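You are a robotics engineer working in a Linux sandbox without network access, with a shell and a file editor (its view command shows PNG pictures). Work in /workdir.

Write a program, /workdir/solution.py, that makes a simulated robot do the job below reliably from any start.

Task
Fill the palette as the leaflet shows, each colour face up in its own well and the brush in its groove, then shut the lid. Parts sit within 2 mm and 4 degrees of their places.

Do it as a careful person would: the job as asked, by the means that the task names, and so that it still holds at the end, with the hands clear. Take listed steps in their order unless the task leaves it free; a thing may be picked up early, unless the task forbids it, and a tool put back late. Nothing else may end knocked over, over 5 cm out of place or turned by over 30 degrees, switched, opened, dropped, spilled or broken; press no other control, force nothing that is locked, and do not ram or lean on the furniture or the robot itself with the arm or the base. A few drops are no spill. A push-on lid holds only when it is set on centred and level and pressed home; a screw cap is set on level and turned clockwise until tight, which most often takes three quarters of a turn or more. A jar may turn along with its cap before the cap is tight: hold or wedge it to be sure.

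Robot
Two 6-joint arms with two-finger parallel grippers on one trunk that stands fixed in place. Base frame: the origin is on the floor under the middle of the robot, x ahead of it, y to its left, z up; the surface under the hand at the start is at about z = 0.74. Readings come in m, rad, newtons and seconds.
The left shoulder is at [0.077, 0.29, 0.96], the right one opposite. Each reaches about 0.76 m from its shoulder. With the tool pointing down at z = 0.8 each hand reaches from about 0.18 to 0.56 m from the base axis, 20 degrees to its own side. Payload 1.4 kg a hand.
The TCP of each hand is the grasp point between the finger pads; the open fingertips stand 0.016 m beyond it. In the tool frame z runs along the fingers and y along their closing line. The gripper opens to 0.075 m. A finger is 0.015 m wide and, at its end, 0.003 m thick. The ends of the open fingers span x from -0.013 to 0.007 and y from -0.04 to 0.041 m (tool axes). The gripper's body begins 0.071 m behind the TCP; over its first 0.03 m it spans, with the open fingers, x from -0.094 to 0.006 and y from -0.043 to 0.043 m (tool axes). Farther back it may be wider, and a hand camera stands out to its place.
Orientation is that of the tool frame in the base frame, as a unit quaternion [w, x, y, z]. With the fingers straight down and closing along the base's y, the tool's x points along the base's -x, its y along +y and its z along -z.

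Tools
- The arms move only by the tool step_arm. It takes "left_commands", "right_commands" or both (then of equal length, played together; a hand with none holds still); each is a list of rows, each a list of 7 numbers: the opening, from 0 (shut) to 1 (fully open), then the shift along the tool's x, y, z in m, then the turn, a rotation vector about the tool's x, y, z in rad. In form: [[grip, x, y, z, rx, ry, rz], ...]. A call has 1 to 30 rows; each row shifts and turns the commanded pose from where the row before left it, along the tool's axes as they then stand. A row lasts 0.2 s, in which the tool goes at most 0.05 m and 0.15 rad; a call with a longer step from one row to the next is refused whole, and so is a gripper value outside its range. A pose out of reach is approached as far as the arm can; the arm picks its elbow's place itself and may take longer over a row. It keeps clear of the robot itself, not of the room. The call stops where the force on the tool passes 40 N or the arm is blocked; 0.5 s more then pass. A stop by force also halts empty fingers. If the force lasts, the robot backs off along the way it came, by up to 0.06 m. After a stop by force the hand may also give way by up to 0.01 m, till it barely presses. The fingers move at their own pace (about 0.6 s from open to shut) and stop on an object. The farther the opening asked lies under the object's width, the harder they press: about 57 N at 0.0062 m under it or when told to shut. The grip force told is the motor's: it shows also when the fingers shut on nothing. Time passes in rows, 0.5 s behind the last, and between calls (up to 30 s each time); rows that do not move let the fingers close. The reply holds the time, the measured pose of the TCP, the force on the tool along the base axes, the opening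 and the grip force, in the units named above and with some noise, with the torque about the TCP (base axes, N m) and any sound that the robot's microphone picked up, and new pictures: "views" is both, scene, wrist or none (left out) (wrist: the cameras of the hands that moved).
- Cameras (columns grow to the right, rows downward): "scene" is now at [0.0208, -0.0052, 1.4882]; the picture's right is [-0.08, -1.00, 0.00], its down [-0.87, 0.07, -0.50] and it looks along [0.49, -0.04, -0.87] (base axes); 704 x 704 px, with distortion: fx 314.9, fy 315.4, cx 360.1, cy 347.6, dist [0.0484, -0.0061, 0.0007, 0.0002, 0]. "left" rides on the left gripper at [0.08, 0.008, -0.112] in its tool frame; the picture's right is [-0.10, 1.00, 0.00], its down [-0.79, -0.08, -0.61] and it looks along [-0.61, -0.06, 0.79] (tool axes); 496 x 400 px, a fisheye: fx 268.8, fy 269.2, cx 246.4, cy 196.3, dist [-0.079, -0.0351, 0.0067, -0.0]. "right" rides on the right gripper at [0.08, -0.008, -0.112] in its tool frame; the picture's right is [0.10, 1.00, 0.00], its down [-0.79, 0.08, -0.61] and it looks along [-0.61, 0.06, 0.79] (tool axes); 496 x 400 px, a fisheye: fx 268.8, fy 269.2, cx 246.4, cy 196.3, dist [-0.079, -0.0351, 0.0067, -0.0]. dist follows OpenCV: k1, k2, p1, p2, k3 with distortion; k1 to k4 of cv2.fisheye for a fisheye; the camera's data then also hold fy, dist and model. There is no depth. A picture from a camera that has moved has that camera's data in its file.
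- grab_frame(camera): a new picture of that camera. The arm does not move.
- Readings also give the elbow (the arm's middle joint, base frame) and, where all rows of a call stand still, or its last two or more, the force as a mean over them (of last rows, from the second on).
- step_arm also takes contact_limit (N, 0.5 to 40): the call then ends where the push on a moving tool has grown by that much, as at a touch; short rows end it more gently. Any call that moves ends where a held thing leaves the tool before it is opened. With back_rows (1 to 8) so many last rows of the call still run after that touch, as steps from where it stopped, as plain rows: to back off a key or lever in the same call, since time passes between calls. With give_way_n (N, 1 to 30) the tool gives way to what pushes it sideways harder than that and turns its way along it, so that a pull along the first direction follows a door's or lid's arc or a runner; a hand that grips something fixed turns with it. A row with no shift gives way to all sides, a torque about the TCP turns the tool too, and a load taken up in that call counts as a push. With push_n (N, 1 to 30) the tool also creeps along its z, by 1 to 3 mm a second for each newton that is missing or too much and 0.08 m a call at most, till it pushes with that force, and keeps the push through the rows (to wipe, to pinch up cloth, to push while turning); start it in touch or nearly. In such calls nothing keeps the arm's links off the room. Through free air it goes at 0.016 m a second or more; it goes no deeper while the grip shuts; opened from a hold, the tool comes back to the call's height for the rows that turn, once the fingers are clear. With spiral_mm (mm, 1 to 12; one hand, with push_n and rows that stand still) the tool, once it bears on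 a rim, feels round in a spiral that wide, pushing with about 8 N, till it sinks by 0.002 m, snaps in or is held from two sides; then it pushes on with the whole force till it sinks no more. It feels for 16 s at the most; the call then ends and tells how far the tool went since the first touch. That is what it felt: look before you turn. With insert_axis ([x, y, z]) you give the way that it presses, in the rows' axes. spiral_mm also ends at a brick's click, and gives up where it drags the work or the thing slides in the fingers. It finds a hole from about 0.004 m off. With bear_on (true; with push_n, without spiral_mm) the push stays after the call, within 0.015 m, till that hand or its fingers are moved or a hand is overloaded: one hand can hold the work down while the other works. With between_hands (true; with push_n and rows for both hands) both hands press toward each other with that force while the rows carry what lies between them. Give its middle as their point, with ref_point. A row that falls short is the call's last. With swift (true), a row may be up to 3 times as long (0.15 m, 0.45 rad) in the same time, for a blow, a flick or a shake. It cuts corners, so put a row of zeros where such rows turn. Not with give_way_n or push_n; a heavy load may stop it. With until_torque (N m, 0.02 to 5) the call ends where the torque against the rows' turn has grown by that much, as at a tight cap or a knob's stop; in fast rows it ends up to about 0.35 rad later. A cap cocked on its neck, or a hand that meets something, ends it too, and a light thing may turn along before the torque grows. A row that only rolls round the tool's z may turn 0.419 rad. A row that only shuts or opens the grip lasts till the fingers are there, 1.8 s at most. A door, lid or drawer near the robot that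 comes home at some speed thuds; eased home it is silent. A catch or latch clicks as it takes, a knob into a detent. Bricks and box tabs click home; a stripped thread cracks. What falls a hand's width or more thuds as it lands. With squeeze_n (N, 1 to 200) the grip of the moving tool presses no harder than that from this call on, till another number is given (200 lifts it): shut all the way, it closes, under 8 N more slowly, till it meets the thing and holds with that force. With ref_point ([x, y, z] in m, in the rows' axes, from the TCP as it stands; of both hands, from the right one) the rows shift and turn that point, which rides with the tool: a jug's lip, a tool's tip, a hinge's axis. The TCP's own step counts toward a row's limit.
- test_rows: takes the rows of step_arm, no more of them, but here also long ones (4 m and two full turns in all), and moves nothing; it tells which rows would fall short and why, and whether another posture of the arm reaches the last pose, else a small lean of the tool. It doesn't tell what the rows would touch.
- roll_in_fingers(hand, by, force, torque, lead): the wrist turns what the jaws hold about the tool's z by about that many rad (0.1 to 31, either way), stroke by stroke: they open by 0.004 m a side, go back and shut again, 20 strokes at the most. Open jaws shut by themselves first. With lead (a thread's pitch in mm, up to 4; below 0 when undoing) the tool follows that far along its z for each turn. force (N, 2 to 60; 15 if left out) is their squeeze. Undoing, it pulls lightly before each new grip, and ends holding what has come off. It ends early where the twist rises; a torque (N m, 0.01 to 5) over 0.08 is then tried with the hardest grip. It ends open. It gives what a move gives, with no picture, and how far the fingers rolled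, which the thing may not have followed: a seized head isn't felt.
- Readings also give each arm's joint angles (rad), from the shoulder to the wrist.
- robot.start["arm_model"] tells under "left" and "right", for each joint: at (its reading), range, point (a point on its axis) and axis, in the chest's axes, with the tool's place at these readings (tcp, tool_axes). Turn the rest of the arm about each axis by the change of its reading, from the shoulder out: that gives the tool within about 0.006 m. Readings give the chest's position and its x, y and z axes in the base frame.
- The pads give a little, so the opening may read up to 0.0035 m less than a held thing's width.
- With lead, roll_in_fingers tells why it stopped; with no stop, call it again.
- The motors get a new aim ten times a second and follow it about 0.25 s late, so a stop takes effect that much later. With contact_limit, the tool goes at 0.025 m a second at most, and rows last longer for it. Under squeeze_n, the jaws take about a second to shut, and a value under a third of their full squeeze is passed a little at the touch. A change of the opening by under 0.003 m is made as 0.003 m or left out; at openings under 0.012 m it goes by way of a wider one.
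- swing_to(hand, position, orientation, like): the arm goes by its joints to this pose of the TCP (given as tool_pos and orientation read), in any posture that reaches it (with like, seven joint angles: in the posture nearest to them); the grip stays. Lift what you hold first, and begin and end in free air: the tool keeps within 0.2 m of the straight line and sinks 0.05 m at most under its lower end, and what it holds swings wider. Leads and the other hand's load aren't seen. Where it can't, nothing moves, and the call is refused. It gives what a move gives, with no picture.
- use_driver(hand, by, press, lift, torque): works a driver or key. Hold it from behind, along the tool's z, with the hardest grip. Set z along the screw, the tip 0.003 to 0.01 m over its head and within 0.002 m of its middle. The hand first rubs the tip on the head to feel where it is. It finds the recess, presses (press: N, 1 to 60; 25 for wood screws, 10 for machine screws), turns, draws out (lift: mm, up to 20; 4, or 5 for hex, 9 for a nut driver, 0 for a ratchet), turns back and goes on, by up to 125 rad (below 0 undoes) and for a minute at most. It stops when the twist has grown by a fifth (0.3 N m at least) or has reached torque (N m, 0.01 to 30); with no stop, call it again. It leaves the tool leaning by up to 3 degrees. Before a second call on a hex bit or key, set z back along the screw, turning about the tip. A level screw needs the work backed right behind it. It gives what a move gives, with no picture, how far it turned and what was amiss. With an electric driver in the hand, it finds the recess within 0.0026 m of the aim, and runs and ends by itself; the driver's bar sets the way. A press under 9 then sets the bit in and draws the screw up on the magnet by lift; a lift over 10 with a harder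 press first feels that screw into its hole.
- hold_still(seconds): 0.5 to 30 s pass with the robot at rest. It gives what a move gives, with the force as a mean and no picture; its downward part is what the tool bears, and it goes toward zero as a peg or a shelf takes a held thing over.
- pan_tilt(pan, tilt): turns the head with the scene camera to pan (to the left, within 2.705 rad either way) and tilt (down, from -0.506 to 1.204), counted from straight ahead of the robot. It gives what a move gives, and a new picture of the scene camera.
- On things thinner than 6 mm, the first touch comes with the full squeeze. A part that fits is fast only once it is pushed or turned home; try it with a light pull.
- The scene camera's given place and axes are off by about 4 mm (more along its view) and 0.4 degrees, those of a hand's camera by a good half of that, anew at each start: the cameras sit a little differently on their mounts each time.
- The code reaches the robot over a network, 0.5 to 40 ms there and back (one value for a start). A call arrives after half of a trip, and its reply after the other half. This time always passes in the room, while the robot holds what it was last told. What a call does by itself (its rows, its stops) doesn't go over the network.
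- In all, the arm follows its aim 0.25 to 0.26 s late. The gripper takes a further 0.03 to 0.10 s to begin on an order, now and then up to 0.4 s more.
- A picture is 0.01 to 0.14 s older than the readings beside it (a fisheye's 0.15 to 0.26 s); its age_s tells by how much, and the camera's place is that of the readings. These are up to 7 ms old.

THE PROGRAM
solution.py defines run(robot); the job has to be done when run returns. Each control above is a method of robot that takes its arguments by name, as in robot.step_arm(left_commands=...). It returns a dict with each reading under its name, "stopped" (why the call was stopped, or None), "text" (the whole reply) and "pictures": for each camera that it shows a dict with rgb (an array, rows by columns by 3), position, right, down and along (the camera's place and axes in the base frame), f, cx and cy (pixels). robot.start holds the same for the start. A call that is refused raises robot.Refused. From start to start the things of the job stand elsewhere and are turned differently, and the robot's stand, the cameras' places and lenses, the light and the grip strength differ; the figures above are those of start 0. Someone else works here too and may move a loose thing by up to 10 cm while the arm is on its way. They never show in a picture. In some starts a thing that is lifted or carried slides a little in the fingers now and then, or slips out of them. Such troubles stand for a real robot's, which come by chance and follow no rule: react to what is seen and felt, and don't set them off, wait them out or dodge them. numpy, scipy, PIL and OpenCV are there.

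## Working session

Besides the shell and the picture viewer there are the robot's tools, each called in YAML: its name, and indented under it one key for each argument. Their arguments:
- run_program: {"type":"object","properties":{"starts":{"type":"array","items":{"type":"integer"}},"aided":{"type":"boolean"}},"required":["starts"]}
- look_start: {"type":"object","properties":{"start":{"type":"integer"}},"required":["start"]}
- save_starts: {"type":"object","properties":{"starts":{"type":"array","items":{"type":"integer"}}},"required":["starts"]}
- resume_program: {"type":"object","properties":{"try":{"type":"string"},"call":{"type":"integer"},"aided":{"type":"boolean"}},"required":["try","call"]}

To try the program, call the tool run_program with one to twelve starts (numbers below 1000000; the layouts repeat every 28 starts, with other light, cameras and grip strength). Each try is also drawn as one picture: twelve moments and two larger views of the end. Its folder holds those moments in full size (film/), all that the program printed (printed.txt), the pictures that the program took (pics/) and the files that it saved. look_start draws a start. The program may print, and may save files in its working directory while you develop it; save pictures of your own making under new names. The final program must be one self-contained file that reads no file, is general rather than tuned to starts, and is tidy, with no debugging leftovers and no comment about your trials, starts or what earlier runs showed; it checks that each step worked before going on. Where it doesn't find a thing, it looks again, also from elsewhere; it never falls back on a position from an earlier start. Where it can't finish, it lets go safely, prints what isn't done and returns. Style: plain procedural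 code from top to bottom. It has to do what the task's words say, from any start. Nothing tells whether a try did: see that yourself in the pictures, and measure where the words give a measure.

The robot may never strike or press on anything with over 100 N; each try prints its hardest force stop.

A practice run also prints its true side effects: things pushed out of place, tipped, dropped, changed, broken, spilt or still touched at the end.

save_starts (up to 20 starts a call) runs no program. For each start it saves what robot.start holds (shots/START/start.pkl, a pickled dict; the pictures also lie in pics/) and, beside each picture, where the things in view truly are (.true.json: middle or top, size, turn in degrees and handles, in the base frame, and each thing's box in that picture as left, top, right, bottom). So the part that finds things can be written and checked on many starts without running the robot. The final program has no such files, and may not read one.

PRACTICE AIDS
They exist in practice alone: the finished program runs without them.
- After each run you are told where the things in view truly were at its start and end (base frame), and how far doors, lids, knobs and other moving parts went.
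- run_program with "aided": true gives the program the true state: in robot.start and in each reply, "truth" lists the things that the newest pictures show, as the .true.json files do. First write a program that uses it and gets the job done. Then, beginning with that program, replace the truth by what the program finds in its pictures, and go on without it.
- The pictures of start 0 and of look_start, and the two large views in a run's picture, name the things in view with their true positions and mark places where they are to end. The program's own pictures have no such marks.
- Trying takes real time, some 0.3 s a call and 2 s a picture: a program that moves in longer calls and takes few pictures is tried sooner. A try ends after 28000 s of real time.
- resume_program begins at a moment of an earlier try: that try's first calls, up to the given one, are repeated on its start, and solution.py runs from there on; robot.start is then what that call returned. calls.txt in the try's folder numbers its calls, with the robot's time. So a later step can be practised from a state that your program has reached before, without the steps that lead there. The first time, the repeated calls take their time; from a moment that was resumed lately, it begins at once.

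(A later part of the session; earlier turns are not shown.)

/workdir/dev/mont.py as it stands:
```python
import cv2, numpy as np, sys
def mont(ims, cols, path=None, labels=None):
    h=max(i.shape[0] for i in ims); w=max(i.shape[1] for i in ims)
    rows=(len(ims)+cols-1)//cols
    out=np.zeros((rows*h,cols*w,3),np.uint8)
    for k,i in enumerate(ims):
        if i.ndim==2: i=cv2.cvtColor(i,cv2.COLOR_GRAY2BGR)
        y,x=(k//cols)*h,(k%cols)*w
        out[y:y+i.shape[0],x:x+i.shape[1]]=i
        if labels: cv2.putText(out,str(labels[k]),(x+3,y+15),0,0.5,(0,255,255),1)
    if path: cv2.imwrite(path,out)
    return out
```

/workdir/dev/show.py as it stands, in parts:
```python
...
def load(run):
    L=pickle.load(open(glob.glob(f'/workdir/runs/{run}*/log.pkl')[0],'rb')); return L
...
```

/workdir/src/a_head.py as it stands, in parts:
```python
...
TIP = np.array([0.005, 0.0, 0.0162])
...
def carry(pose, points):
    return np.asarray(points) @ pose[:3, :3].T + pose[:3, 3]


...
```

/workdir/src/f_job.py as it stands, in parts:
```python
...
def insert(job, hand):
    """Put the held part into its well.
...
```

run_program:
  starts: [212,213,214,215,216,217,218,219,220,221,222,223]

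```text
start 212: the program ran to its end; ended at 1050 s after 862 calls; force stops 0; side effects: none; picture: runs/033_start212/film.png
truly, at the start (base frame, m): palette case middle [0.428, 0.06, 0.745], turned 9.0 degrees; round colour pan middle [0.434, 0.389, 0.748], turned -88.0 degrees; round colour pan middle [0.49, -0.179, 0.748], turned -83.0 degrees; round colour pan middle [0.504, 0.323, 0.748], turned -88.0 degrees; round colour pan middle [0.438, 0.253, 0.748], turned -88.0 degrees; round colour pan middle [0.436, 0.321, 0.748], turned -88.0 degrees; round colour pan middle [0.502, 0.391, 0.748], turned -88.0 degrees; round colour pan middle [0.482, -0.113, 0.748], turned -83.0 degrees; round colour pan middle [0.506, 0.255, 0.748], turned -88.0 degrees; oblong powder pan middle [0.435, -0.29, 0.748], turned -83.0 degrees; oblong powder pan middle [0.501, -0.266, 0.748], turned -83.0 degrees; double-ended brush middle [0.417, -0.163, 0.756], turned -83.0 degrees; face cloth middle [0.496, 0.566, 0.758], its own corners [[0.594, 0.654, 0.756], [0.405, 0.655, 0.747], [0.396, 0.503, 0.747], [0.594, 0.476, 0.751]], 39% lying open; face cloth tray middle [0.495, 0.565, 0.76], turned -90.0 degrees; pan and brush tray middle [0.459, -0.201, 0.748], turned -83.0 degrees; pressed pan tray middle [0.47, 0.322, 0.745], turned -88.0 degrees
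truly, at the end (base frame, m): palette case middle [0.428, 0.06, 0.745], turned 9.0 degrees; round colour pan middle [0.333, 0.08, 0.75], turned -109.0 degrees; round colour pan middle [0.372, 0.087, 0.75], turned 16.0 degrees; round colour pan middle [0.411, 0.093, 0.75], turned 133.0 degrees; round colour pan middle [0.451, 0.1, 0.75], turned 168.0 degrees; round colour pan middle [0.339, 0.041, 0.75], turned -107.0 degrees; round colour pan middle [0.379, 0.048, 0.75], turned -159.0 degrees; round colour pan middle [0.418, 0.053, 0.75], turned -93.0 degrees; round colour pan middle [0.458, 0.06, 0.75], turned -101.0 degrees; oblong powder pan middle [0.505, 0.108, 0.75], turned -171.0 degrees; oblong powder pan middle [0.511, 0.069, 0.75], turned -171.0 degrees; double-ended brush middle [0.437, 0.019, 0.751], turned -171.0 degrees; pressed pan tray middle [0.47, 0.322, 0.745], turned -88.0 degrees; face cloth middle [0.496, 0.566, 0.758], its own corners [[0.594, 0.654, 0.756], [0.405, 0.655, 0.747], [0.396, 0.503, 0.747], [0.594, 0.476, 0.751]], 39% lying open; face cloth tray middle [0.495, 0.565, 0.76], turned -90.0 degrees; pan and brush tray middle [0.459, -0.201, 0.748], turned -83.0 degrees
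truly, parts that move: palette lid turns from 0 (shut) to 108 (open) degrees: 108.7 at the start, -0 to 109.2 on the way, -0 at the end

start 213: the program ran to its end; ended at 1179 s after 1014 calls; force stops 0; side effects: none; picture: runs/033_start213/film.png
truly, at the start (base frame, m): palette case middle [0.5, -0.115, 0.745], turned 173.0 degrees; round colour pan middle [0.456, 0.238, 0.748], turned -85.0 degrees; round colour pan middle [0.533, -0.331, 0.748], turned -89.0 degrees; round colour pan middle [0.53, 0.176, 0.748], turned -85.0 degrees; round colour pan middle [0.468, 0.103, 0.748], turned -85.0 degrees; round colour pan middle [0.462, 0.17, 0.748], turned -85.0 degrees; round colour pan middle [0.524, 0.244, 0.748], turned -85.0 degrees; round colour pan middle [0.532, -0.264, 0.748], turned -89.0 degrees; round colour pan middle [0.535, 0.108, 0.748], turned -85.0 degrees; oblong powder pan middle [0.467, -0.435, 0.748], turned -89.0 degrees; oblong powder pan middle [0.535, -0.419, 0.748], turned -89.0 degrees; double-ended brush middle [0.463, -0.307, 0.756], turned -89.0 degrees; palette lid middle [0.489, -0.205, 0.81], turned to 108.7 degrees (shut 0.0, open 108.0); pan and brush tray middle [0.5, -0.349, 0.748], turned -89.0 degrees; pressed pan tray middle [0.496, 0.173, 0.745], turned -85.0 degrees; face cloth middle [0.546, 0.416, 0.758], its own corners [[0.644, 0.504, 0.756], [0.455, 0.505, 0.747], [0.446, 0.353, 0.747], [0.644, 0.326, 0.751]], 39% lying open
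truly, at the end (base frame, m): palette case middle [0.501, -0.114, 0.745], turned 173.0 degrees; round colour pan middle [0.587, -0.161, 0.75], turned -95.0 degrees; round colour pan middle [0.546, -0.156, 0.75], turned -98.0 degrees; round colour pan middle [0.507, -0.151, 0.75], turned -36.0 degrees; round colour pan middle [0.467, -0.145, 0.75], turned -40.0 degrees; round colour pan middle [0.591, -0.121, 0.75], turned -75.0 degrees; round colour pan middle [0.552, -0.116, 0.75], turned 105.0 degrees; round colour pan middle [0.512, -0.111, 0.75], turned 62.0 degrees; round colour pan middle [0.473, -0.106, 0.75], turned -144.0 degrees; oblong powder pan middle [0.414, -0.139, 0.75], turned -7.0 degrees; oblong powder pan middle [0.419, -0.099, 0.75], turned -7.0 degrees; double-ended brush middle [0.507, -0.073, 0.751], turned 174.0 degrees; pan and brush tray middle [0.498, -0.349, 0.748], turned -88.0 degrees; face cloth middle [0.546, 0.416, 0.758], its own corners [[0.644, 0.504, 0.756], [0.455, 0.505, 0.747], [0.446, 0.353, 0.747], [0.644, 0.326, 0.751]], 39% lying open; face cloth tray middle [0.545, 0.415, 0.76], turned -90.0 degrees; pressed pan tray middle [0.496, 0.173, 0.745], turned -85.0 degrees
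truly, parts that move: palette lid turns from 0 (shut) to 108 (open) degrees: 108.7 at the start, 0 to 109.3 on the way, -0 at the end

start 214: the program ran to its end; ended at 792 s after 684 calls; force stops 0; side effects: none; picture: runs/033_start214/film.png
truly, at the start (base frame, m): palette case middle [0.471, -0.069, 0.745], turned -138.0 degrees; round colour pan middle [0.421, 0.243, 0.748], turned -87.0 degrees; round colour pan middle [0.504, -0.337, 0.748], turned -90.0 degrees; round colour pan middle [0.493, 0.179, 0.748], turned -87.0 degrees; round colour pan middle [0.429, 0.107, 0.748], turned -87.0 degrees; round colour pan middle [0.425, 0.175, 0.748], turned -87.0 degrees; round colour pan middle [0.489, 0.247, 0.748], turned -87.0 degrees; round colour pan middle [0.483, -0.272, 0.748], turned -132.0 degrees; round colour pan middle [0.497, 0.111, 0.748], turned -87.0 degrees; oblong powder pan middle [0.435, -0.44, 0.748], turned -90.0 degrees; oblong powder pan middle [0.504, -0.425, 0.748], turned -90.0 degrees; double-ended brush middle [0.434, -0.312, 0.756], turned -90.0 degrees; pressed pan tray middle [0.459, 0.177, 0.745], turned -87.0 degrees; palette lid middle [0.531, -0.138, 0.81], turned to 108.7 degrees (shut 0.0, open 108.0); pan and brush tray middle [0.47, -0.355, 0.748], turned -90.0 degrees; face cloth middle [0.496, 0.416, 0.758], its own corners [[0.594, 0.504, 0.756], [0.405, 0.505, 0.747], [0.396, 0.353, 0.747], [0.594, 0.326, 0.751]], 39% lying open
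truly, at the end (base frame, m): palette case middle [0.471, -0.069, 0.745], turned -138.0 degrees; round colour pan middle [0.562, -0.036, 0.75], turned -135.0 degrees; round colour pan middle [0.532, -0.062, 0.75], turned -127.0 degrees; round colour pan middle [0.502, -0.088, 0.75], turned -135.0 degrees; round colour pan middle [0.472, -0.115, 0.75], turned -131.0 degrees; round colour pan middle [0.536, -0.006, 0.75], turned -105.0 degrees; round colour pan middle [0.506, -0.032, 0.75], turned -105.0 degrees; round colour pan middle [0.475, -0.058, 0.75], turned 7.0 degrees; round colour pan middle [0.446, -0.085, 0.75], turned -174.0 degrees; oblong powder pan middle [0.432, -0.15, 0.75], turned 42.0 degrees; oblong powder pan middle [0.406, -0.121, 0.75], turned 41.0 degrees; double-ended brush middle [0.444, -0.037, 0.751], turned -138.0 degrees; face cloth middle [0.496, 0.416, 0.758], its own corners [[0.594, 0.504, 0.756], [0.405, 0.505, 0.747], [0.396, 0.353, 0.747], [0.594, 0.326, 0.751]], 39% lying open; face cloth tray middle [0.495, 0.415, 0.76], turned -90.0 degrees; pan and brush tray middle [0.47, -0.355, 0.748], turned -90.0 degrees; pressed pan tray middle [0.459, 0.177, 0.745], turned -87.0 degrees
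truly, parts that move: palette lid turns from 0 (shut) to 108 (open) degrees: 108.7 at the start, -0 to 109.3 on the way, -0 at the end

start 215: the program ran to its end; ended at 910 s after 760 calls; force stops 0; side effects: none; picture: runs/033_start215/film.png
truly, at the start (base frame, m): palette case middle [0.501, 0.029, 0.745], turned -131.0 degrees; round colour pan middle [0.477, 0.349, 0.748], turned -86.0 degrees; round colour pan middle [0.539, -0.247, 0.748], turned -88.0 degrees; round colour pan middle [0.55, 0.286, 0.748], turned -86.0 degrees; round colour pan middle [0.487, 0.213, 0.748], turned -86.0 degrees; round colour pan middle [0.482, 0.281, 0.748], turned -86.0 degrees; round colour pan middle [0.545, 0.353, 0.748], turned -86.0 degrees; round colour pan middle [0.537, -0.18, 0.748], turned -88.0 degrees; round colour pan middle [0.554, 0.218, 0.748], turned -86.0 degrees; oblong powder pan middle [0.474, -0.353, 0.748], turned -88.0 degrees; oblong powder pan middle [0.542, -0.335, 0.748], turned -88.0 degrees; double-ended brush middle [0.468, -0.225, 0.756], turned -88.0 degrees; palette lid middle [0.57, -0.031, 0.81], turned to 108.7 degrees (shut 0.0, open 108.0); pressed pan tray middle [0.516, 0.283, 0.745], turned -86.0 degrees; pan and brush tray middle [0.506, -0.267, 0.748], turned -88.0 degrees; face cloth middle [0.546, 0.516, 0.758], its own corners [[0.644, 0.604, 0.756], [0.455, 0.605, 0.747], [0.446, 0.453, 0.747], [0.644, 0.426, 0.751]], 39% lying open
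truly, at the end (base frame, m): palette case middle [0.501, 0.029, 0.745], turned -131.0 degrees; round colour pan middle [0.588, 0.074, 0.75], turned -97.0 degrees; round colour pan middle [0.561, 0.044, 0.75], turned -81.0 degrees; round colour pan middle [0.535, 0.014, 0.75], turned -123.0 degrees; round colour pan middle [0.509, -0.016, 0.75], turned -132.0 degrees; round colour pan middle [0.558, 0.1, 0.75], turned -123.0 degrees; round colour pan middle [0.531, 0.07, 0.75], turned 90.0 degrees; round colour pan middle [0.504, 0.041, 0.75], turned -176.0 degrees; round colour pan middle [0.478, 0.01, 0.75], turned -101.0 degrees; oblong powder pan middle [0.473, -0.056, 0.75], turned -131.0 degrees; oblong powder pan middle [0.443, -0.031, 0.75], turned 49.0 degrees; double-ended brush middle [0.47, 0.056, 0.751], turned -132.0 degrees; face cloth middle [0.546, 0.516, 0.758], its own corners [[0.644, 0.604, 0.756], [0.455, 0.605, 0.747], [0.446, 0.453, 0.747], [0.644, 0.426, 0.751]], 39% lying open; face cloth tray middle [0.545, 0.515, 0.76], turned -90.0 degrees; pressed pan tray middle [0.516, 0.283, 0.745], turned -86.0 degrees; pan and brush tray middle [0.506, -0.266, 0.748], turned -88.0 degrees
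truly, parts that move: palette lid turns from 0 (shut) to 108 (open) degrees: 108.7 at the start, -0 to 109.3 on the way, -0 at the end

start 216: the program ran to its end; ended at 790 s after 659 calls; force stops 0; side effects: none; picture: runs/033_start216/film.png
truly, at the start (base frame, m): palette case middle [0.418, -0.029, 0.745], turned -99.0 degrees; round colour pan middle [0.415, 0.298, 0.748], turned -85.0 degrees; round colour pan middle [0.491, -0.299, 0.748], turned -92.0 degrees; round colour pan middle [0.488, 0.236, 0.748], turned -85.0 degrees; round colour pan middle [0.426, 0.163, 0.748], turned -85.0 degrees; round colour pan middle [0.42, 0.23, 0.748], turned -85.0 degrees; round colour pan middle [0.483, 0.304, 0.748], turned -85.0 degrees; round colour pan middle [0.493, -0.232, 0.748], turned -92.0 degrees; round colour pan middle [0.494, 0.168, 0.748], turned -85.0 degrees; oblong powder pan middle [0.418, -0.399, 0.748], turned -92.0 degrees; oblong powder pan middle [0.487, -0.387, 0.748], turned -92.0 degrees; double-ended brush middle [0.422, -0.271, 0.756], turned -92.0 degrees; pressed pan tray middle [0.454, 0.233, 0.745], turned -85.0 degrees; palette lid middle [0.508, -0.043, 0.81], turned to 108.7 degrees (shut 0.0, open 108.0); pan and brush tray middle [0.456, -0.315, 0.748], turned -92.0 degrees; face cloth middle [0.496, 0.466, 0.758], its own corners [[0.594, 0.554, 0.756], [0.405, 0.555, 0.747], [0.396, 0.403, 0.747], [0.594, 0.376, 0.751]], 39% lying open
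truly, at the end (base frame, m): palette case middle [0.418, -0.029, 0.745], turned -99.0 degrees; round colour pan middle [0.467, 0.055, 0.75], turned -92.0 degrees; round colour pan middle [0.46, 0.016, 0.75], turned -85.0 degrees; round colour pan middle [0.455, -0.023, 0.75], turned -88.0 degrees; round colour pan middle [0.448, -0.063, 0.75], turned -107.0 degrees; round colour pan middle [0.427, 0.062, 0.75], turned 150.0 degrees; round colour pan middle [0.42, 0.022, 0.75], turned 165.0 degrees; round colour pan middle [0.415, -0.018, 0.75], turned 40.0 degrees; round colour pan middle [0.408, -0.057, 0.75], turned 71.0 degrees; oblong powder pan middle [0.44, -0.116, 0.75], turned -98.0 degrees; oblong powder pan middle [0.401, -0.111, 0.75], turned 81.0 degrees; double-ended brush middle [0.377, -0.021, 0.751], turned -98.0 degrees; face cloth middle [0.496, 0.466, 0.758], its own corners [[0.594, 0.554, 0.756], [0.405, 0.555, 0.747], [0.396, 0.403, 0.747], [0.594, 0.376, 0.751]], 39% lying open; face cloth tray middle [0.495, 0.465, 0.76], turned -90.0 degrees; pan and brush tray middle [0.456, -0.315, 0.748], turned -92.0 degrees; pressed pan tray middle [0.455, 0.233, 0.745], turned -85.0 degrees
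truly, parts that move: palette lid turns from 0 (shut) to 108 (open) degrees: 108.7 at the start, -0 to 109.2 on the way, -0 at the end

start 217: the program ran to its end; ended at 918 s after 777 calls; force stops 0; side effects: none; picture: runs/033_start217/film.png
truly, at the start (base frame, m): palette case middle [0.515, 0.046, 0.745], turned -24.0 degrees; round colour pan middle [0.435, 0.388, 0.748], turned -89.0 degrees; round colour pan middle [0.491, -0.207, 0.748], turned -94.0 degrees; round colour pan middle [0.505, 0.321, 0.748], turned -89.0 degrees; round colour pan middle [0.438, 0.252, 0.748], turned -89.0 degrees; round colour pan middle [0.437, 0.32, 0.748], turned -89.0 degrees; round colour pan middle [0.503, 0.389, 0.748], turned -89.0 degrees; round colour pan middle [0.514, -0.124, 0.748], turned 56.0 degrees; round colour pan middle [0.506, 0.253, 0.748], turned -89.0 degrees; oblong powder pan middle [0.415, -0.304, 0.748], turned -94.0 degrees; oblong powder pan middle [0.485, -0.294, 0.748], turned -94.0 degrees; double-ended brush middle [0.423, -0.176, 0.756], turned -94.0 degrees; face cloth middle [0.496, 0.566, 0.758], its own corners [[0.594, 0.654, 0.756], [0.405, 0.655, 0.747], [0.396, 0.503, 0.747], [0.594, 0.476, 0.751]], 39% lying open; face cloth tray middle [0.495, 0.565, 0.76], turned -90.0 degrees; pan and brush tray middle [0.456, -0.222, 0.748], turned -94.0 degrees; pressed pan tray middle [0.471, 0.321, 0.745], turned -89.0 degrees
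truly, at the end (base frame, m): palette case middle [0.475, 0.049, 0.745], turned -23.0 degrees; round colour pan middle [0.405, 0.117, 0.75], turned -150.0 degrees; round colour pan middle [0.442, 0.101, 0.75], turned -21.0 degrees; round colour pan middle [0.479, 0.085, 0.75], turned 96.0 degrees; round colour pan middle [0.516, 0.069, 0.75], turned 147.0 degrees; round colour pan middle [0.389, 0.08, 0.75], turned -152.0 degrees; round colour pan middle [0.426, 0.065, 0.75], turned -172.0 degrees; round colour pan middle [0.462, 0.049, 0.75], turned 113.0 degrees; round colour pan middle [0.499, 0.032, 0.75], turned 10.0 degrees; oblong powder pan middle [0.564, 0.047, 0.75], turned -23.0 degrees; oblong powder pan middle [0.549, 0.011, 0.75], turned -23.0 degrees; double-ended brush middle [0.457, 0.01, 0.751], turned 156.0 degrees; face cloth middle [0.496, 0.566, 0.758], its own corners [[0.594, 0.654, 0.756], [0.405, 0.655, 0.747], [0.396, 0.503, 0.747], [0.594, 0.476, 0.751]], 39% lying open; pressed pan tray middle [0.471, 0.321, 0.745], turned -89.0 degrees; face cloth tray middle [0.495, 0.565, 0.76], turned -90.0 degrees; pan and brush tray middle [0.456, -0.222, 0.748], turned -94.0 degrees
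truly, parts that move: palette lid turns from 0 (shut) to 108 (open) degrees: 108.7 at the start, -0 to 110 on the way, -0 at the end

start 218: the program ran to its end; ended at 934 s after 770 calls; force stops 1, the hardest at 40 N; side effects: none; picture: runs/033_start218/film.png
truly, at the start (base frame, m): palette case middle [0.503, -0.009, 0.745], turned -14.0 degrees; round colour pan middle [0.453, 0.306, 0.748], turned -80.0 degrees; round colour pan middle [0.544, -0.235, 0.748], turned -88.0 degrees; round colour pan middle [0.533, 0.252, 0.748], turned -80.0 degrees; round colour pan middle [0.478, 0.172, 0.748], turned -80.0 degrees; round colour pan middle [0.466, 0.239, 0.748], turned -80.0 degrees; round colour pan middle [0.52, 0.319, 0.748], turned -80.0 degrees; round colour pan middle [0.523, -0.18, 0.748], turned 97.0 degrees; round colour pan middle [0.545, 0.185, 0.748], turned -80.0 degrees; oblong powder pan middle [0.478, -0.34, 0.748], turned -88.0 degrees; oblong powder pan middle [0.547, -0.323, 0.748], turned -88.0 degrees; double-ended brush middle [0.473, -0.212, 0.756], turned -88.0 degrees; pan and brush tray middle [0.511, -0.254, 0.748], turned -88.0 degrees; face cloth middle [0.546, 0.516, 0.758], its own corners [[0.644, 0.604, 0.756], [0.455, 0.605, 0.747], [0.446, 0.453, 0.747], [0.644, 0.426, 0.751]], 39% lying open; face cloth tray middle [0.545, 0.515, 0.76], turned -90.0 degrees; pressed pan tray middle [0.499, 0.246, 0.745], turned -80.0 degrees
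truly, at the end (base frame, m): palette case middle [0.463, -0.01, 0.745], turned -14.0 degrees; round colour pan middle [0.384, 0.046, 0.75], turned -137.0 degrees; round colour pan middle [0.422, 0.037, 0.75], turned -4.0 degrees; round colour pan middle [0.461, 0.026, 0.75], turned 176.0 degrees; round colour pan middle [0.5, 0.017, 0.75], turned -139.0 degrees; round colour pan middle [0.373, 0.008, 0.75], turned -129.0 degrees; round colour pan middle [0.412, -0.003, 0.75], turned -95.0 degrees; round colour pan middle [0.451, -0.013, 0.75], turned -67.0 degrees; round colour pan middle [0.49, -0.022, 0.75], turned -17.0 degrees; oblong powder pan middle [0.551, 0.003, 0.75], turned -15.0 degrees; oblong powder pan middle [0.542, -0.036, 0.75], turned -15.0 degrees; double-ended brush middle [0.453, -0.052, 0.751], turned 165.0 degrees; face cloth middle [0.546, 0.516, 0.758], its own corners [[0.644, 0.604, 0.756], [0.455, 0.605, 0.747], [0.446, 0.453, 0.747], [0.644, 0.426, 0.751]], 39% lying open; face cloth tray middle [0.545, 0.515, 0.76], turned -90.0 degrees; pressed pan tray middle [0.499, 0.245, 0.745], turned -80.0 degrees; pan and brush tray middle [0.511, -0.254, 0.748], turned -88.0 degrees
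truly, parts that move: palette lid turns from 0 (shut) to 108 (open) degrees: 108.7 at the start, -0 to 110 on the way, -0 at the end

start 219: the program ran to its end; ended at 877 s after 726 calls; force stops 0; side effects: none; picture: runs/033_start219/film.png
truly, at the start (base frame, m): palette case middle [0.461, -0.022, 0.745], turned -60.0 degrees; round colour pan middle [0.436, 0.298, 0.748], turned -90.0 degrees; round colour pan middle [0.504, -0.287, 0.748], turned -90.0 degrees; round colour pan middle [0.504, 0.23, 0.748], turned -90.0 degrees; round colour pan middle [0.436, 0.162, 0.748], turned -90.0 degrees; round colour pan middle [0.436, 0.23, 0.748], turned -90.0 degrees; round colour pan middle [0.504, 0.298, 0.748], turned -90.0 degrees; round colour pan middle [0.513, -0.199, 0.748], turned -45.0 degrees; round colour pan middle [0.504, 0.162, 0.748], turned -90.0 degrees; oblong powder pan middle [0.435, -0.39, 0.748], turned -90.0 degrees; oblong powder pan middle [0.504, -0.375, 0.748], turned -90.0 degrees; double-ended brush middle [0.434, -0.262, 0.756], turned -90.0 degrees; palette lid middle [0.54, 0.024, 0.81], turned to 108.7 degrees (shut 0.0, open 108.0); pressed pan tray middle [0.47, 0.23, 0.745], turned -90.0 degrees; pan and brush tray middle [0.47, -0.305, 0.748], turned -90.0 degrees; face cloth middle [0.496, 0.466, 0.758], its own corners [[0.594, 0.554, 0.756], [0.405, 0.555, 0.747], [0.396, 0.403, 0.747], [0.594, 0.376, 0.751]], 39% lying open
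truly, at the end (base frame, m): palette case middle [0.462, -0.021, 0.745], turned -60.0 degrees; round colour pan middle [0.447, 0.076, 0.75], turned 159.0 degrees; round colour pan middle [0.467, 0.04, 0.75], turned -57.0 degrees; round colour pan middle [0.486, 0.006, 0.75], turned -72.0 degrees; round colour pan middle [0.507, -0.03, 0.75], turned -83.0 degrees; round colour pan middle [0.413, 0.056, 0.75], turned -150.0 degrees; round colour pan middle [0.432, 0.02, 0.75], turned -167.0 degrees; round colour pan middle [0.451, -0.014, 0.75], turned 153.0 degrees; round colour pan middle [0.471, -0.049, 0.75], turned 61.0 degrees; oblong powder pan middle [0.533, -0.076, 0.75], turned -60.0 degrees; oblong powder pan middle [0.499, -0.095, 0.75], turned -60.0 degrees; double-ended brush middle [0.425, -0.041, 0.751], turned -61.0 degrees; face cloth middle [0.496, 0.466, 0.758], its own corners [[0.594, 0.554, 0.756], [0.405, 0.555, 0.747], [0.396, 0.403, 0.747], [0.594, 0.376, 0.751]], 39% lying open; face cloth tray middle [0.495, 0.465, 0.76], turned -90.0 degrees; pan and brush tray middle [0.47, -0.305, 0.748], turned -90.0 degrees; pressed pan tray middle [0.47, 0.23, 0.745], turned -90.0 degrees
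truly, parts that move: palette lid turns from 0 (shut) to 108 (open) degrees: 108.7 at the start, -0 to 109.3 on the way, -0 at the end

start 220: the program ran to its end; ended at 928 s after 738 calls; force stops 0; side effects: none; picture: runs/033_start220/film.png
truly, at the start (base frame, m): palette case middle [0.454, 0.056, 0.745], turned -13.0 degrees; round colour pan middle [0.438, 0.402, 0.748], turned -100.0 degrees; round colour pan middle [0.482, -0.189, 0.748], turned -80.0 degrees; round colour pan middle [0.493, 0.323, 0.748], turned -100.0 degrees; round colour pan middle [0.414, 0.268, 0.748], turned -100.0 degrees; round colour pan middle [0.426, 0.335, 0.748], turned -100.0 degrees; round colour pan middle [0.505, 0.39, 0.748], turned -100.0 degrees; round colour pan middle [0.46, -0.132, 0.748], turned 103.0 degrees; round colour pan middle [0.481, 0.256, 0.748], turned -100.0 degrees; oblong powder pan middle [0.432, -0.302, 0.748], turned -80.0 degrees; oblong powder pan middle [0.497, -0.276, 0.748], turned -80.0 degrees; double-ended brush middle [0.409, -0.176, 0.756], turned -80.0 degrees; palette lid middle [0.475, 0.145, 0.81], turned to 108.7 degrees (shut 0.0, open 108.0); pressed pan tray middle [0.46, 0.329, 0.745], turned -100.0 degrees; pan and brush tray middle [0.452, -0.213, 0.748], turned -80.0 degrees
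truly, at the end (base frame, m): palette case middle [0.455, 0.056, 0.745], turned -13.0 degrees; round colour pan middle [0.374, 0.11, 0.75], turned -164.0 degrees; round colour pan middle [0.414, 0.101, 0.75], turned -1.0 degrees; round colour pan middle [0.453, 0.092, 0.75], turned 115.0 degrees; round colour pan middle [0.491, 0.084, 0.75], turned 134.0 degrees; round colour pan middle [0.365, 0.072, 0.75], turned -148.0 degrees; round colour pan middle [0.404, 0.062, 0.75], turned -160.0 degrees; round colour pan middle [0.443, 0.053, 0.75], turned 89.0 degrees; round colour pan middle [0.482, 0.044, 0.75], turned -113.0 degrees; oblong powder pan middle [0.544, 0.071, 0.75], turned -13.0 degrees; oblong powder pan middle [0.534, 0.032, 0.75], turned 167.0 degrees; double-ended brush middle [0.444, 0.015, 0.751], turned 168.0 degrees; pressed pan tray middle [0.46, 0.329, 0.745], turned -100.0 degrees; face cloth middle [0.496, 0.566, 0.758], its own corners [[0.594, 0.654, 0.756], [0.405, 0.655, 0.747], [0.396, 0.503, 0.747], [0.594, 0.476, 0.751]], 39% lying open; face cloth tray middle [0.495, 0.565, 0.76], turned -90.0 degrees; pan and brush tray middle [0.452, -0.213, 0.748], turned -80.0 degrees
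truly, parts that move: palette lid turns from 0 (shut) to 108 (open) degrees: 108.7 at the start, -0 to 109.4 on the way, -0 at the end

start 221: the program ran to its end; ended at 850 s after 740 calls; force stops 0; side effects: none; picture: runs/033_start221/film.png
truly, at the start (base frame, m): palette case middle [0.536, -0.03, 0.745], turned -60.0 degrees; round colour pan middle [0.436, 0.298, 0.748], turned -90.0 degrees; round colour pan middle [0.49, -0.297, 0.748], turned -93.0 degrees; round colour pan middle [0.504, 0.23, 0.748], turned -90.0 degrees; round colour pan middle [0.436, 0.162, 0.748], turned -90.0 degrees; round colour pan middle [0.436, 0.23, 0.748], turned -90.0 degrees; round colour pan middle [0.504, 0.298, 0.748], turned -90.0 degrees; round colour pan middle [0.493, -0.23, 0.748], turned -93.0 degrees; round colour pan middle [0.504, 0.162, 0.748], turned -90.0 degrees; oblong powder pan middle [0.416, -0.397, 0.748], turned -93.0 degrees; oblong powder pan middle [0.486, -0.385, 0.748], turned -93.0 degrees; double-ended brush middle [0.421, -0.269, 0.756], turned -93.0 degrees; pressed pan tray middle [0.47, 0.23, 0.745], turned -90.0 degrees; pan and brush tray middle [0.455, -0.314, 0.748], turned -93.0 degrees; palette lid middle [0.615, 0.016, 0.81], turned to 108.7 degrees (shut 0.0, open 108.0); face cloth middle [0.496, 0.466, 0.758], its own corners [[0.594, 0.554, 0.756], [0.405, 0.555, 0.747], [0.396, 0.403, 0.747], [0.594, 0.376, 0.751]], 39% lying open
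truly, at the end (base frame, m): palette case middle [0.537, -0.031, 0.745], turned -60.0 degrees; round colour pan middle [0.521, 0.066, 0.75], turned -46.0 degrees; round colour pan middle [0.541, 0.03, 0.75], turned -70.0 degrees; round colour pan middle [0.561, -0.004, 0.75], turned 99.0 degrees; round colour pan middle [0.582, -0.038, 0.75], turned -109.0 degrees; round colour pan middle [0.486, 0.045, 0.75], turned -141.0 degrees; round colour pan middle [0.506, 0.01, 0.75], turned -161.0 degrees; round colour pan middle [0.526, -0.024, 0.75], turned -70.0 degrees; round colour pan middle [0.546, -0.059, 0.75], turned -98.0 degrees; oblong powder pan middle [0.608, -0.084, 0.75], turned -60.0 degrees; oblong powder pan middle [0.573, -0.105, 0.75], turned -60.0 degrees; double-ended brush middle [0.499, -0.051, 0.751], turned 120.0 degrees; face cloth middle [0.496, 0.466, 0.758], its own corners [[0.594, 0.554, 0.756], [0.405, 0.555, 0.747], [0.396, 0.403, 0.747], [0.594, 0.376, 0.751]], 39% lying open; face cloth tray middle [0.495, 0.465, 0.76], turned -90.0 degrees; pan and brush tray middle [0.456, -0.314, 0.748], turned -93.0 degrees; pressed pan tray middle [0.47, 0.23, 0.745], turned -90.0 degrees
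truly, parts that move: palette lid turns from 0 (shut) to 108 (open) degrees: 108.7 at the start, -0 to 109.2 on the way, -0 at the end

start 222: the program ran to its end; ended at 1043 s after 878 calls; force stops 0; side effects: none; picture: runs/033_start222/film.png
truly, at the start (base frame, m): palette case middle [0.543, -0.121, 0.745], turned -104.0 degrees; round colour pan middle [0.489, 0.209, 0.748], turned -97.0 degrees; round colour pan middle [0.53, -0.395, 0.748], turned -83.0 degrees; round colour pan middle [0.548, 0.132, 0.748], turned -97.0 degrees; round colour pan middle [0.472, 0.074, 0.748], turned -97.0 degrees; round colour pan middle [0.48, 0.141, 0.748], turned -97.0 degrees; round colour pan middle [0.556, 0.2, 0.748], turned -97.0 degrees; round colour pan middle [0.522, -0.329, 0.748], turned -83.0 degrees; round colour pan middle [0.539, 0.065, 0.748], turned -97.0 degrees; oblong powder pan middle [0.475, -0.506, 0.748], turned -83.0 degrees; oblong powder pan middle [0.541, -0.482, 0.748], turned -83.0 degrees; double-ended brush middle [0.457, -0.379, 0.756], turned -83.0 degrees; face cloth middle [0.546, 0.366, 0.758], its own corners [[0.644, 0.454, 0.756], [0.455, 0.455, 0.747], [0.446, 0.303, 0.747], [0.644, 0.276, 0.751]], 39% lying open; face cloth tray middle [0.545, 0.365, 0.76], turned -90.0 degrees; pan and brush tray middle [0.499, -0.417, 0.748], turned -83.0 degrees; palette lid middle [0.632, -0.142, 0.81], turned to 108.4 degrees (shut 0.0, open 108.0)
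truly, at the end (base frame, m): palette case middle [0.543, -0.121, 0.745], turned -104.0 degrees; round colour pan middle [0.598, -0.041, 0.75], turned -79.0 degrees; round colour pan middle [0.589, -0.08, 0.75], turned -96.0 degrees; round colour pan middle [0.58, -0.119, 0.75], turned -95.0 degrees; round colour pan middle [0.57, -0.158, 0.75], turned -137.0 degrees; round colour pan middle [0.56, -0.032, 0.75], turned -78.0 degrees; round colour pan middle [0.551, -0.071, 0.75], turned 29.0 degrees; round colour pan middle [0.541, -0.11, 0.75], turned -6.0 degrees; round colour pan middle [0.532, -0.148, 0.75], turned 37.0 degrees; oblong powder pan middle [0.557, -0.21, 0.75], turned -104.0 degrees; oblong powder pan middle [0.52, -0.201, 0.75], turned 76.0 degrees; double-ended brush middle [0.503, -0.11, 0.751], turned 76.0 degrees; pan and brush tray middle [0.498, -0.418, 0.748], turned -82.0 degrees; face cloth middle [0.546, 0.366, 0.758], its own corners [[0.644, 0.454, 0.756], [0.455, 0.455, 0.747], [0.446, 0.303, 0.747], [0.644, 0.276, 0.751]], 39% lying open; face cloth tray middle [0.545, 0.365, 0.76], turned -90.0 degrees
truly, parts that move: palette lid turns from 0 (shut) to 108 (open) degrees: 108.4 at the start, -0 to 108.9 on the way, -0 at the end

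start 223: the program ran to its end; ended at 827 s after 688 calls; force stops 0; side effects: none; picture: runs/033_start223/film.png
truly, at the start (base frame, m): palette case middle [0.412, 0.043, 0.745], turned -15.0 degrees; round colour pan middle [0.421, 0.408, 0.748], turned -87.0 degrees; round colour pan middle [0.48, -0.184, 0.748], turned -84.0 degrees; round colour pan middle [0.492, 0.343, 0.748], turned -87.0 degrees; round colour pan middle [0.427, 0.272, 0.748], turned -87.0 degrees; round colour pan middle [0.424, 0.34, 0.748], turned -87.0 degrees; round colour pan middle [0.489, 0.411, 0.748], turned -87.0 degrees; round colour pan middle [0.446, -0.119, 0.748], turned -67.0 degrees; round colour pan middle [0.495, 0.275, 0.748], turned -87.0 degrees; oblong powder pan middle [0.423, -0.294, 0.748], turned -84.0 degrees; oblong powder pan middle [0.49, -0.271, 0.748], turned -84.0 degrees; double-ended brush middle [0.408, -0.167, 0.756], turned -84.0 degrees; palette lid middle [0.436, 0.131, 0.81], turned to 108.7 degrees (shut 0.0, open 108.0); pressed pan tray middle [0.458, 0.342, 0.745], turned -87.0 degrees; pan and brush tray middle [0.448, -0.205, 0.748], turned -84.0 degrees; face cloth middle [0.496, 0.566, 0.758], its own corners [[0.594, 0.654, 0.756], [0.405, 0.655, 0.747], [0.396, 0.503, 0.747], [0.594, 0.476, 0.751]], 39% lying open
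truly, at the end (base frame, m): palette case middle [0.412, 0.043, 0.745], turned -15.0 degrees; round colour pan middle [0.333, 0.1, 0.75], turned -89.0 degrees; round colour pan middle [0.372, 0.09, 0.75], turned -6.0 degrees; round colour pan middle [0.41, 0.08, 0.75], turned 122.0 degrees; round colour pan middle [0.449, 0.069, 0.75], turned 128.0 degrees; round colour pan middle [0.323, 0.062, 0.75], turned -159.0 degrees; round colour pan middle [0.362, 0.051, 0.75], turned -171.0 degrees; round colour pan middle [0.401, 0.041, 0.75], turned -82.0 degrees; round colour pan middle [0.439, 0.031, 0.75], turned -128.0 degrees; oblong powder pan middle [0.501, 0.055, 0.75], turned -15.0 degrees; oblong powder pan middle [0.491, 0.016, 0.75], turned -15.0 degrees; double-ended brush middle [0.401, 0.002, 0.751], turned 166.0 degrees; pressed pan tray middle [0.458, 0.342, 0.745], turned -87.0 degrees; face cloth middle [0.496, 0.566, 0.758], its own corners [[0.594, 0.654, 0.756], [0.405, 0.655, 0.747], [0.396, 0.503, 0.747], [0.594, 0.476, 0.751]], 39% lying open; face cloth tray middle [0.495, 0.565, 0.76], turned -90.0 degrees; pan and brush tray middle [0.447, -0.205, 0.748], turned -84.0 degrees
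truly, parts that move: palette lid turns from 0 (shut) to 108 (open) degrees: 108.7 at the start, -0 to 109.1 on the way, -0 at the end
```

```bash
cd /workdir
for d in runs/033_start*; do echo "--- $d goes $(grep -c ' == ' $d/dev.txt) stops $(grep -c 'stop \[' $d/dev.txt) pushes $(grep -c ' push ' $d/dev.txt) $(cat $d/printed.txt | head -3 | cut -c1-150)"; grep -E "infeas|NO |BAD|SLIP|STOP|no plan|  ! |NOT|case at|search" $d/dev.txt | grep -v "heard: click" | grep -v "^#1 case at" | cut -c1-170; done; grep -B8 -A8 "  ! .*force" runs/033_start218/dev.txt | cut -c1-200
```

```text
--- runs/033_start212 goes 13 stops 2 pushes 5 
--- runs/033_start213 goes 18 stops 7 pushes 3 
#103 STOPPED HIGH 10.2 [-5.  -3.2  9.2] [ -2.1  -5.3 -22.2]
--- runs/033_start214 goes 11 stops 0 pushes 4 
--- runs/033_start215 goes 13 stops 2 pushes 3 
#102 STOPPED HIGH 5.1 [ 4.5 -1.3  3.8] [ -2.8   0.6 -11.7]
--- runs/033_start216 goes 11 stops 0 pushes 3 
#157 NOT IN WELL? brush
#159 no plan
--- runs/033_start217 goes 12 stops 1 pushes 3 
--- runs/033_start218 goes 13 stops 2 pushes 3 
--- runs/033_start219 goes 13 stops 2 pushes 3 
--- runs/033_start220 goes 14 stops 3 pushes 3 
#60 STOPPED HIGH 4.5 [-4.   0.2  5.9] [ 1.7  0.  -9.3]
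--- runs/033_start221 goes 13 stops 2 pushes 4 
--- runs/033_start222 goes 16 stops 5 pushes 3 
#75 STOPPED HIGH 3.2 [-1.2  1.2  4.6] [-0.6  1.  -9.1]
#106 STOPPED HIGH 3.4 [-2.  -0.5  3.8] [ 1.   0.7 -7.7]
--- runs/033_start223 goes 11 stops 0 pushes 3 
#161 shut 0.0085 [-0.14 0.00 0.16 | 0.0 -0.2 0.0] range 0.2
#162 case skew [1.43 5.57 -0.90 | -0.2 0.5 0.5] 0.98 aim [ 0.45 -0.05  0.79 -0.26  0.08 -0.02] cost 0.0
#164 laid [0. 0. 0.] [1. 0. 0.] [-3.31 -0.06 1.79 | -0.4 0.1 -0.3] tip 3.6 range 1.9 share 0.94 room 82 [4, 1, 3]
#165 released 
#166 push brush [1. 0. 0.] 4.0 cost 0.0 [ 0.38 -0.04  0.75  1.32 -0.01  0.01] askew 90
#170 pushed (-12.2 -1.2 0.1|-0 2 -1) (-11.7 0.9 -0.4|1 1 -1) (-8.8 2.3 0.0|0 -1 -1) (-8.2 1.5 -0.2|2 -2 -1) (-5.9 0.1 0.1|1 -2 -1) (-4.4 -0.6 -0.2|2 -1 -1) (-2.6 0.2 0.1|2 -1 -1) (-2.1 -0.5 -0.3|4 -1 
#171 seated? brush 0.96 [1.69 -0.28 -0.00 | 0.0 -0.0 0.5] eye [   8. -133.  126.] 0.97 
#173 lid left 3.5 [ 0.45  0.11  0.85 -0.46  0.26  0.  ]
#174    ! 926.3 left stopped in row 3 (left hand): the force on the tool passed its limit at 40 N (the readings are from after the stop); the commanded pose is now the measured one ['heard: click']
#174 pressed [ 1.8 -1.8 -0.6] heard: click
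```

```bash
cd /workdir; cat > /tmp/t.py <<'E'
import sys; sys.path.insert(0,'dev')
from show import *
for d in sorted(glob.glob('runs/0[23][0-9]_start*/log.pkl')):
    if int(d[5:8])<24: continue
    L=[e for e in pickle.load(open(d,'rb')) if e['kind']=='call']
    k=[i for i,e in enumerate(L) if 'click' in e['text'] and 'heard' in e['text']]
    if not k: continue
    i=k[-1]; e=L[i-1]
    print(d[5:18],e['hand'][0],'F',e['F'],'depth %.0f'%((e['read']-e['cmd'])[2,3]*1000),'lean %.0f'%np.degrees(np.arccos(-e['read'][2,2])), 'STOP' if L[i]['stopped'] else '')
    if '218' in d:
        for e in L[i-24:i+2]: print('     ',e['F'],(carry(e['read'],TIP)*1000).round(1),((e['read']-e['cmd'])[:3,3]*1000).round())
E
python /tmp/t.py | awk '{printf "%s%s", $0, (NR%2?" | ":"\n")}' | tr -s ' '
```

```text
024_start114/ l F [-1.2 0.8 8.5] depth 27 lean 15 | 024_start115/ l F [-3.9 1.8 5.5] depth 20 lean 15 
024_start120/ l F [-1.1 0.4 6.1] depth 22 lean 16 | 024_start121/ r F [-2.3 -1.3 10.4] depth 31 lean 15 
024_start122/ l F [-5.4 3.6 16.5] depth 46 lean 15 | 024_start124/ l F [-6.2 4.9 22.1] depth 62 lean 20 
024_start127/ r F [-3.2 -0.8 10.4] depth 36 lean 2 | 024_start129/ r F [-4.2 -1.6 6.2] depth 24 lean 15 
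024_start133/ l F [-0.5 0.4 9.8] depth 32 lean 11 | 024_start136/ l F [-4.9 2.9 16.4] depth 50 lean 11 
024_start138/ r F [-4.2 -0.7 16.4] depth 45 lean 10 | 025_start140/ l F [-5.2 4.5 19.8] depth 58 lean 16 
025_start141/ l F [-0.9 1.9 7.7] depth 27 lean 10 | 025_start146/ l F [-3.7 3.1 17. ] depth 46 lean 0 
025_start147/ l F [-0.2 0.8 7.3] depth 24 lean 15 | 025_start154/ r F [-4. -3.2 15.8] depth 44 lean 6 
025_start158/ r F [-4.2 -2.7 13.6] depth 37 lean 11 | 025_start159/ r F [-2.3 -2.7 14.1] depth 43 lean 21 
025_start165/ l F [-1.9 1.2 7.4] depth 26 lean 21 | 025_start167/ l F [-0.6 1.5 13.9] depth 42 lean 5 
027_start144/ r F [-2. -1.6 6.6] depth 23 lean 5 | 027_start145/ r F [-1.1 -1.1 12.7] depth 31 lean 0 
027_start158/ r F [-2.3 -0.7 12.7] depth 38 lean 11 | 027_start159/ r F [-5. -4.4 14. ] depth 47 lean 21 
027_start163/ l F [-4.1 3.4 14. ] depth 41 lean 16 | 027_start170/ l F [ 1.2 -0.8 7. ] depth 20 lean 15 
027_start171/ l F [-2.1 0.2 4.7] depth 19 lean 15 | 027_start180/ l F [-3.4 1.6 14.7] depth 43 lean 20 
027_start183/ r F [-2.1 -1.2 9.2] depth 25 lean 0 | 027_start185/ r F [-6.1 -4.2 16.3] depth 48 lean 15 
027_start188/ r F [-0.7 -1.2 9.7] depth 23 lean 0 | 028_start116/ r F [-0.5 -0.6 7.8] depth 26 lean 6 
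028_start133/ l F [-1.1 0.6 9.5] depth 35 lean 11 | 028_start158/ r F [-3.6 -1.5 13.3] depth 37 lean 10 
028_start171/ l F [-1.2 0.4 4.7] depth 19 lean 16 | 028_start178/ l F [0.7 0.6 6.3] depth 20 lean 15 
028_start180/ l F [-3.1 2.1 14.5] depth 47 lean 21 | 028_start190/ l F [-4. 2.4 9.7] depth 36 lean 20 
028_start193/ l F [-6.6 5.4 13.6] depth 45 lean 26 | 030_start204/ l F [-1.4 0. 10.6] depth 32 lean 10 
030_start206/ l F [-0.8 0.7 9.2] depth 30 lean 16 | 030_start209/ r F [-6.7 -4.3 15.7] depth 45 lean 26 
033_start212/ l F [ 1.1 -1.3 7.4] depth 22 lean 6 | 033_start213/ r F [-1.4 -1.8 4.6] depth 21 lean 15 
033_start214/ r F [-1. -0.7 7.8] depth 24 lean 6 | 033_start215/ r F [-5. -5.7 19.4] depth 56 lean 20 
033_start216/ r F [-1.8 -2.2 12.9] depth 34 lean 0 | 033_start217/ l F [-3.3 1.8 14.2] depth 47 lean 11 
033_start218/ l F [-4.3 2.7 14.5] depth 44 lean 20 STOP | [ 2.1 0.4 -0.8] [381.2 -37.1 754.3] [-0. -1. -2.]
 [ 2.3 1. -0.9] [381. -35.8 764.5] [ 0. 1. -3.] | [-2.5 -3.2 -0.3] [379.5 -37.1 784.1] [-1. 0. -5.]
 [ 0.8 0.1 -0.3] [480.1 -70.3 791.1] [-0. -2. -3.] | [-2.6 2.2 -1.4] [ 249.1 -448.9 928.5] [-1. 1. -2.]
 [-6.9 3.5 -1.9] [451.3 135.2 897.8] [-1. 2. 1.] | [ 3.6 -1.3 1.2] [454.2 133.7 850.6] [2. 1. 4.]
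 [-2.5 2.9 0.6] [408.8 -26.9 815.3] [ 3. 13. 21.] | [ 0.7 -0.1 1.7] [407.2 -38.9 797.6] [1. 1. 4.]
 [-4.8 3.3 0.4] [447.1 -59.2 778.7] [-0. 1. 3.] | [-0.8 0.2 -0.3] [448.4 -59.7 776.3] [1. 0. 4.]
 [-1.2 0.2 0.9] [448.7 -60.3 772.6] [ 1. -1. 5.] | [ 0.3 -0.3 0.6] [448.8 -60.3 768.3] [ 1. -1. 4.]
 [-0.5 0.4 2.4] [448.6 -60.5 767.8] [ 1. -1. 8.] | [ 1.4 -1.3 4.5] [448.7 -60.6 767.1] [ 1. -1. 11.]
 [-0.4 -0.2 5.2] [448.8 -60.5 766.7] [ 1. -1. 15.] | [0.2 0.9 6.7] [448.7 -60.8 766.3] [ 1. -1. 19.]
 [-0.5 0.5 6.4] [448.8 -60.7 765.8] [ 1. -1. 22.] | [-0.5 0.5 9.1] [449. -60.3 765.3] [ 2. -1. 26.]
 [-1.5 1.8 9.6] [449. -60.3 765. ] [ 2. -1. 29.] | [-2.3 1.4 12.3] [448.6 -60.8 764.7] [ 1. -1. 33.]
 [-2.1 1.9 10.9] [448.6 -60.8 764.5] [ 1. -1. 37.] | [-2.5 2.6 13.8] [448.8 -60.7 764. ] [ 1. -1. 41.]
 [-4.3 2.7 14.5] [448.8 -60.6 763.7] [ 1. -1. 44.] | [ 1.8 -1.8 -0.6] [446.8 -59.3 764.7] [-0. 0. 49.]
 [-0.2 0.6 -0.5] [449. -62.5 771.3] [ 1. -1. -7.] | 033_start219/ l F [0.5 1.1 4.9] depth 17 lean 15 
033_start220/ l F [-1.5 1.1 6.9] depth 23 lean 10 | 033_start221/ l F [-4.6 4.4 10.7] depth 37 lean 26 
033_start222/ r F [-0.4 -1.1 6.6] depth 25 lean 10 | 033_start223/ l F [ 0.2 -0.1 5.4] depth 19 lean 5 
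```

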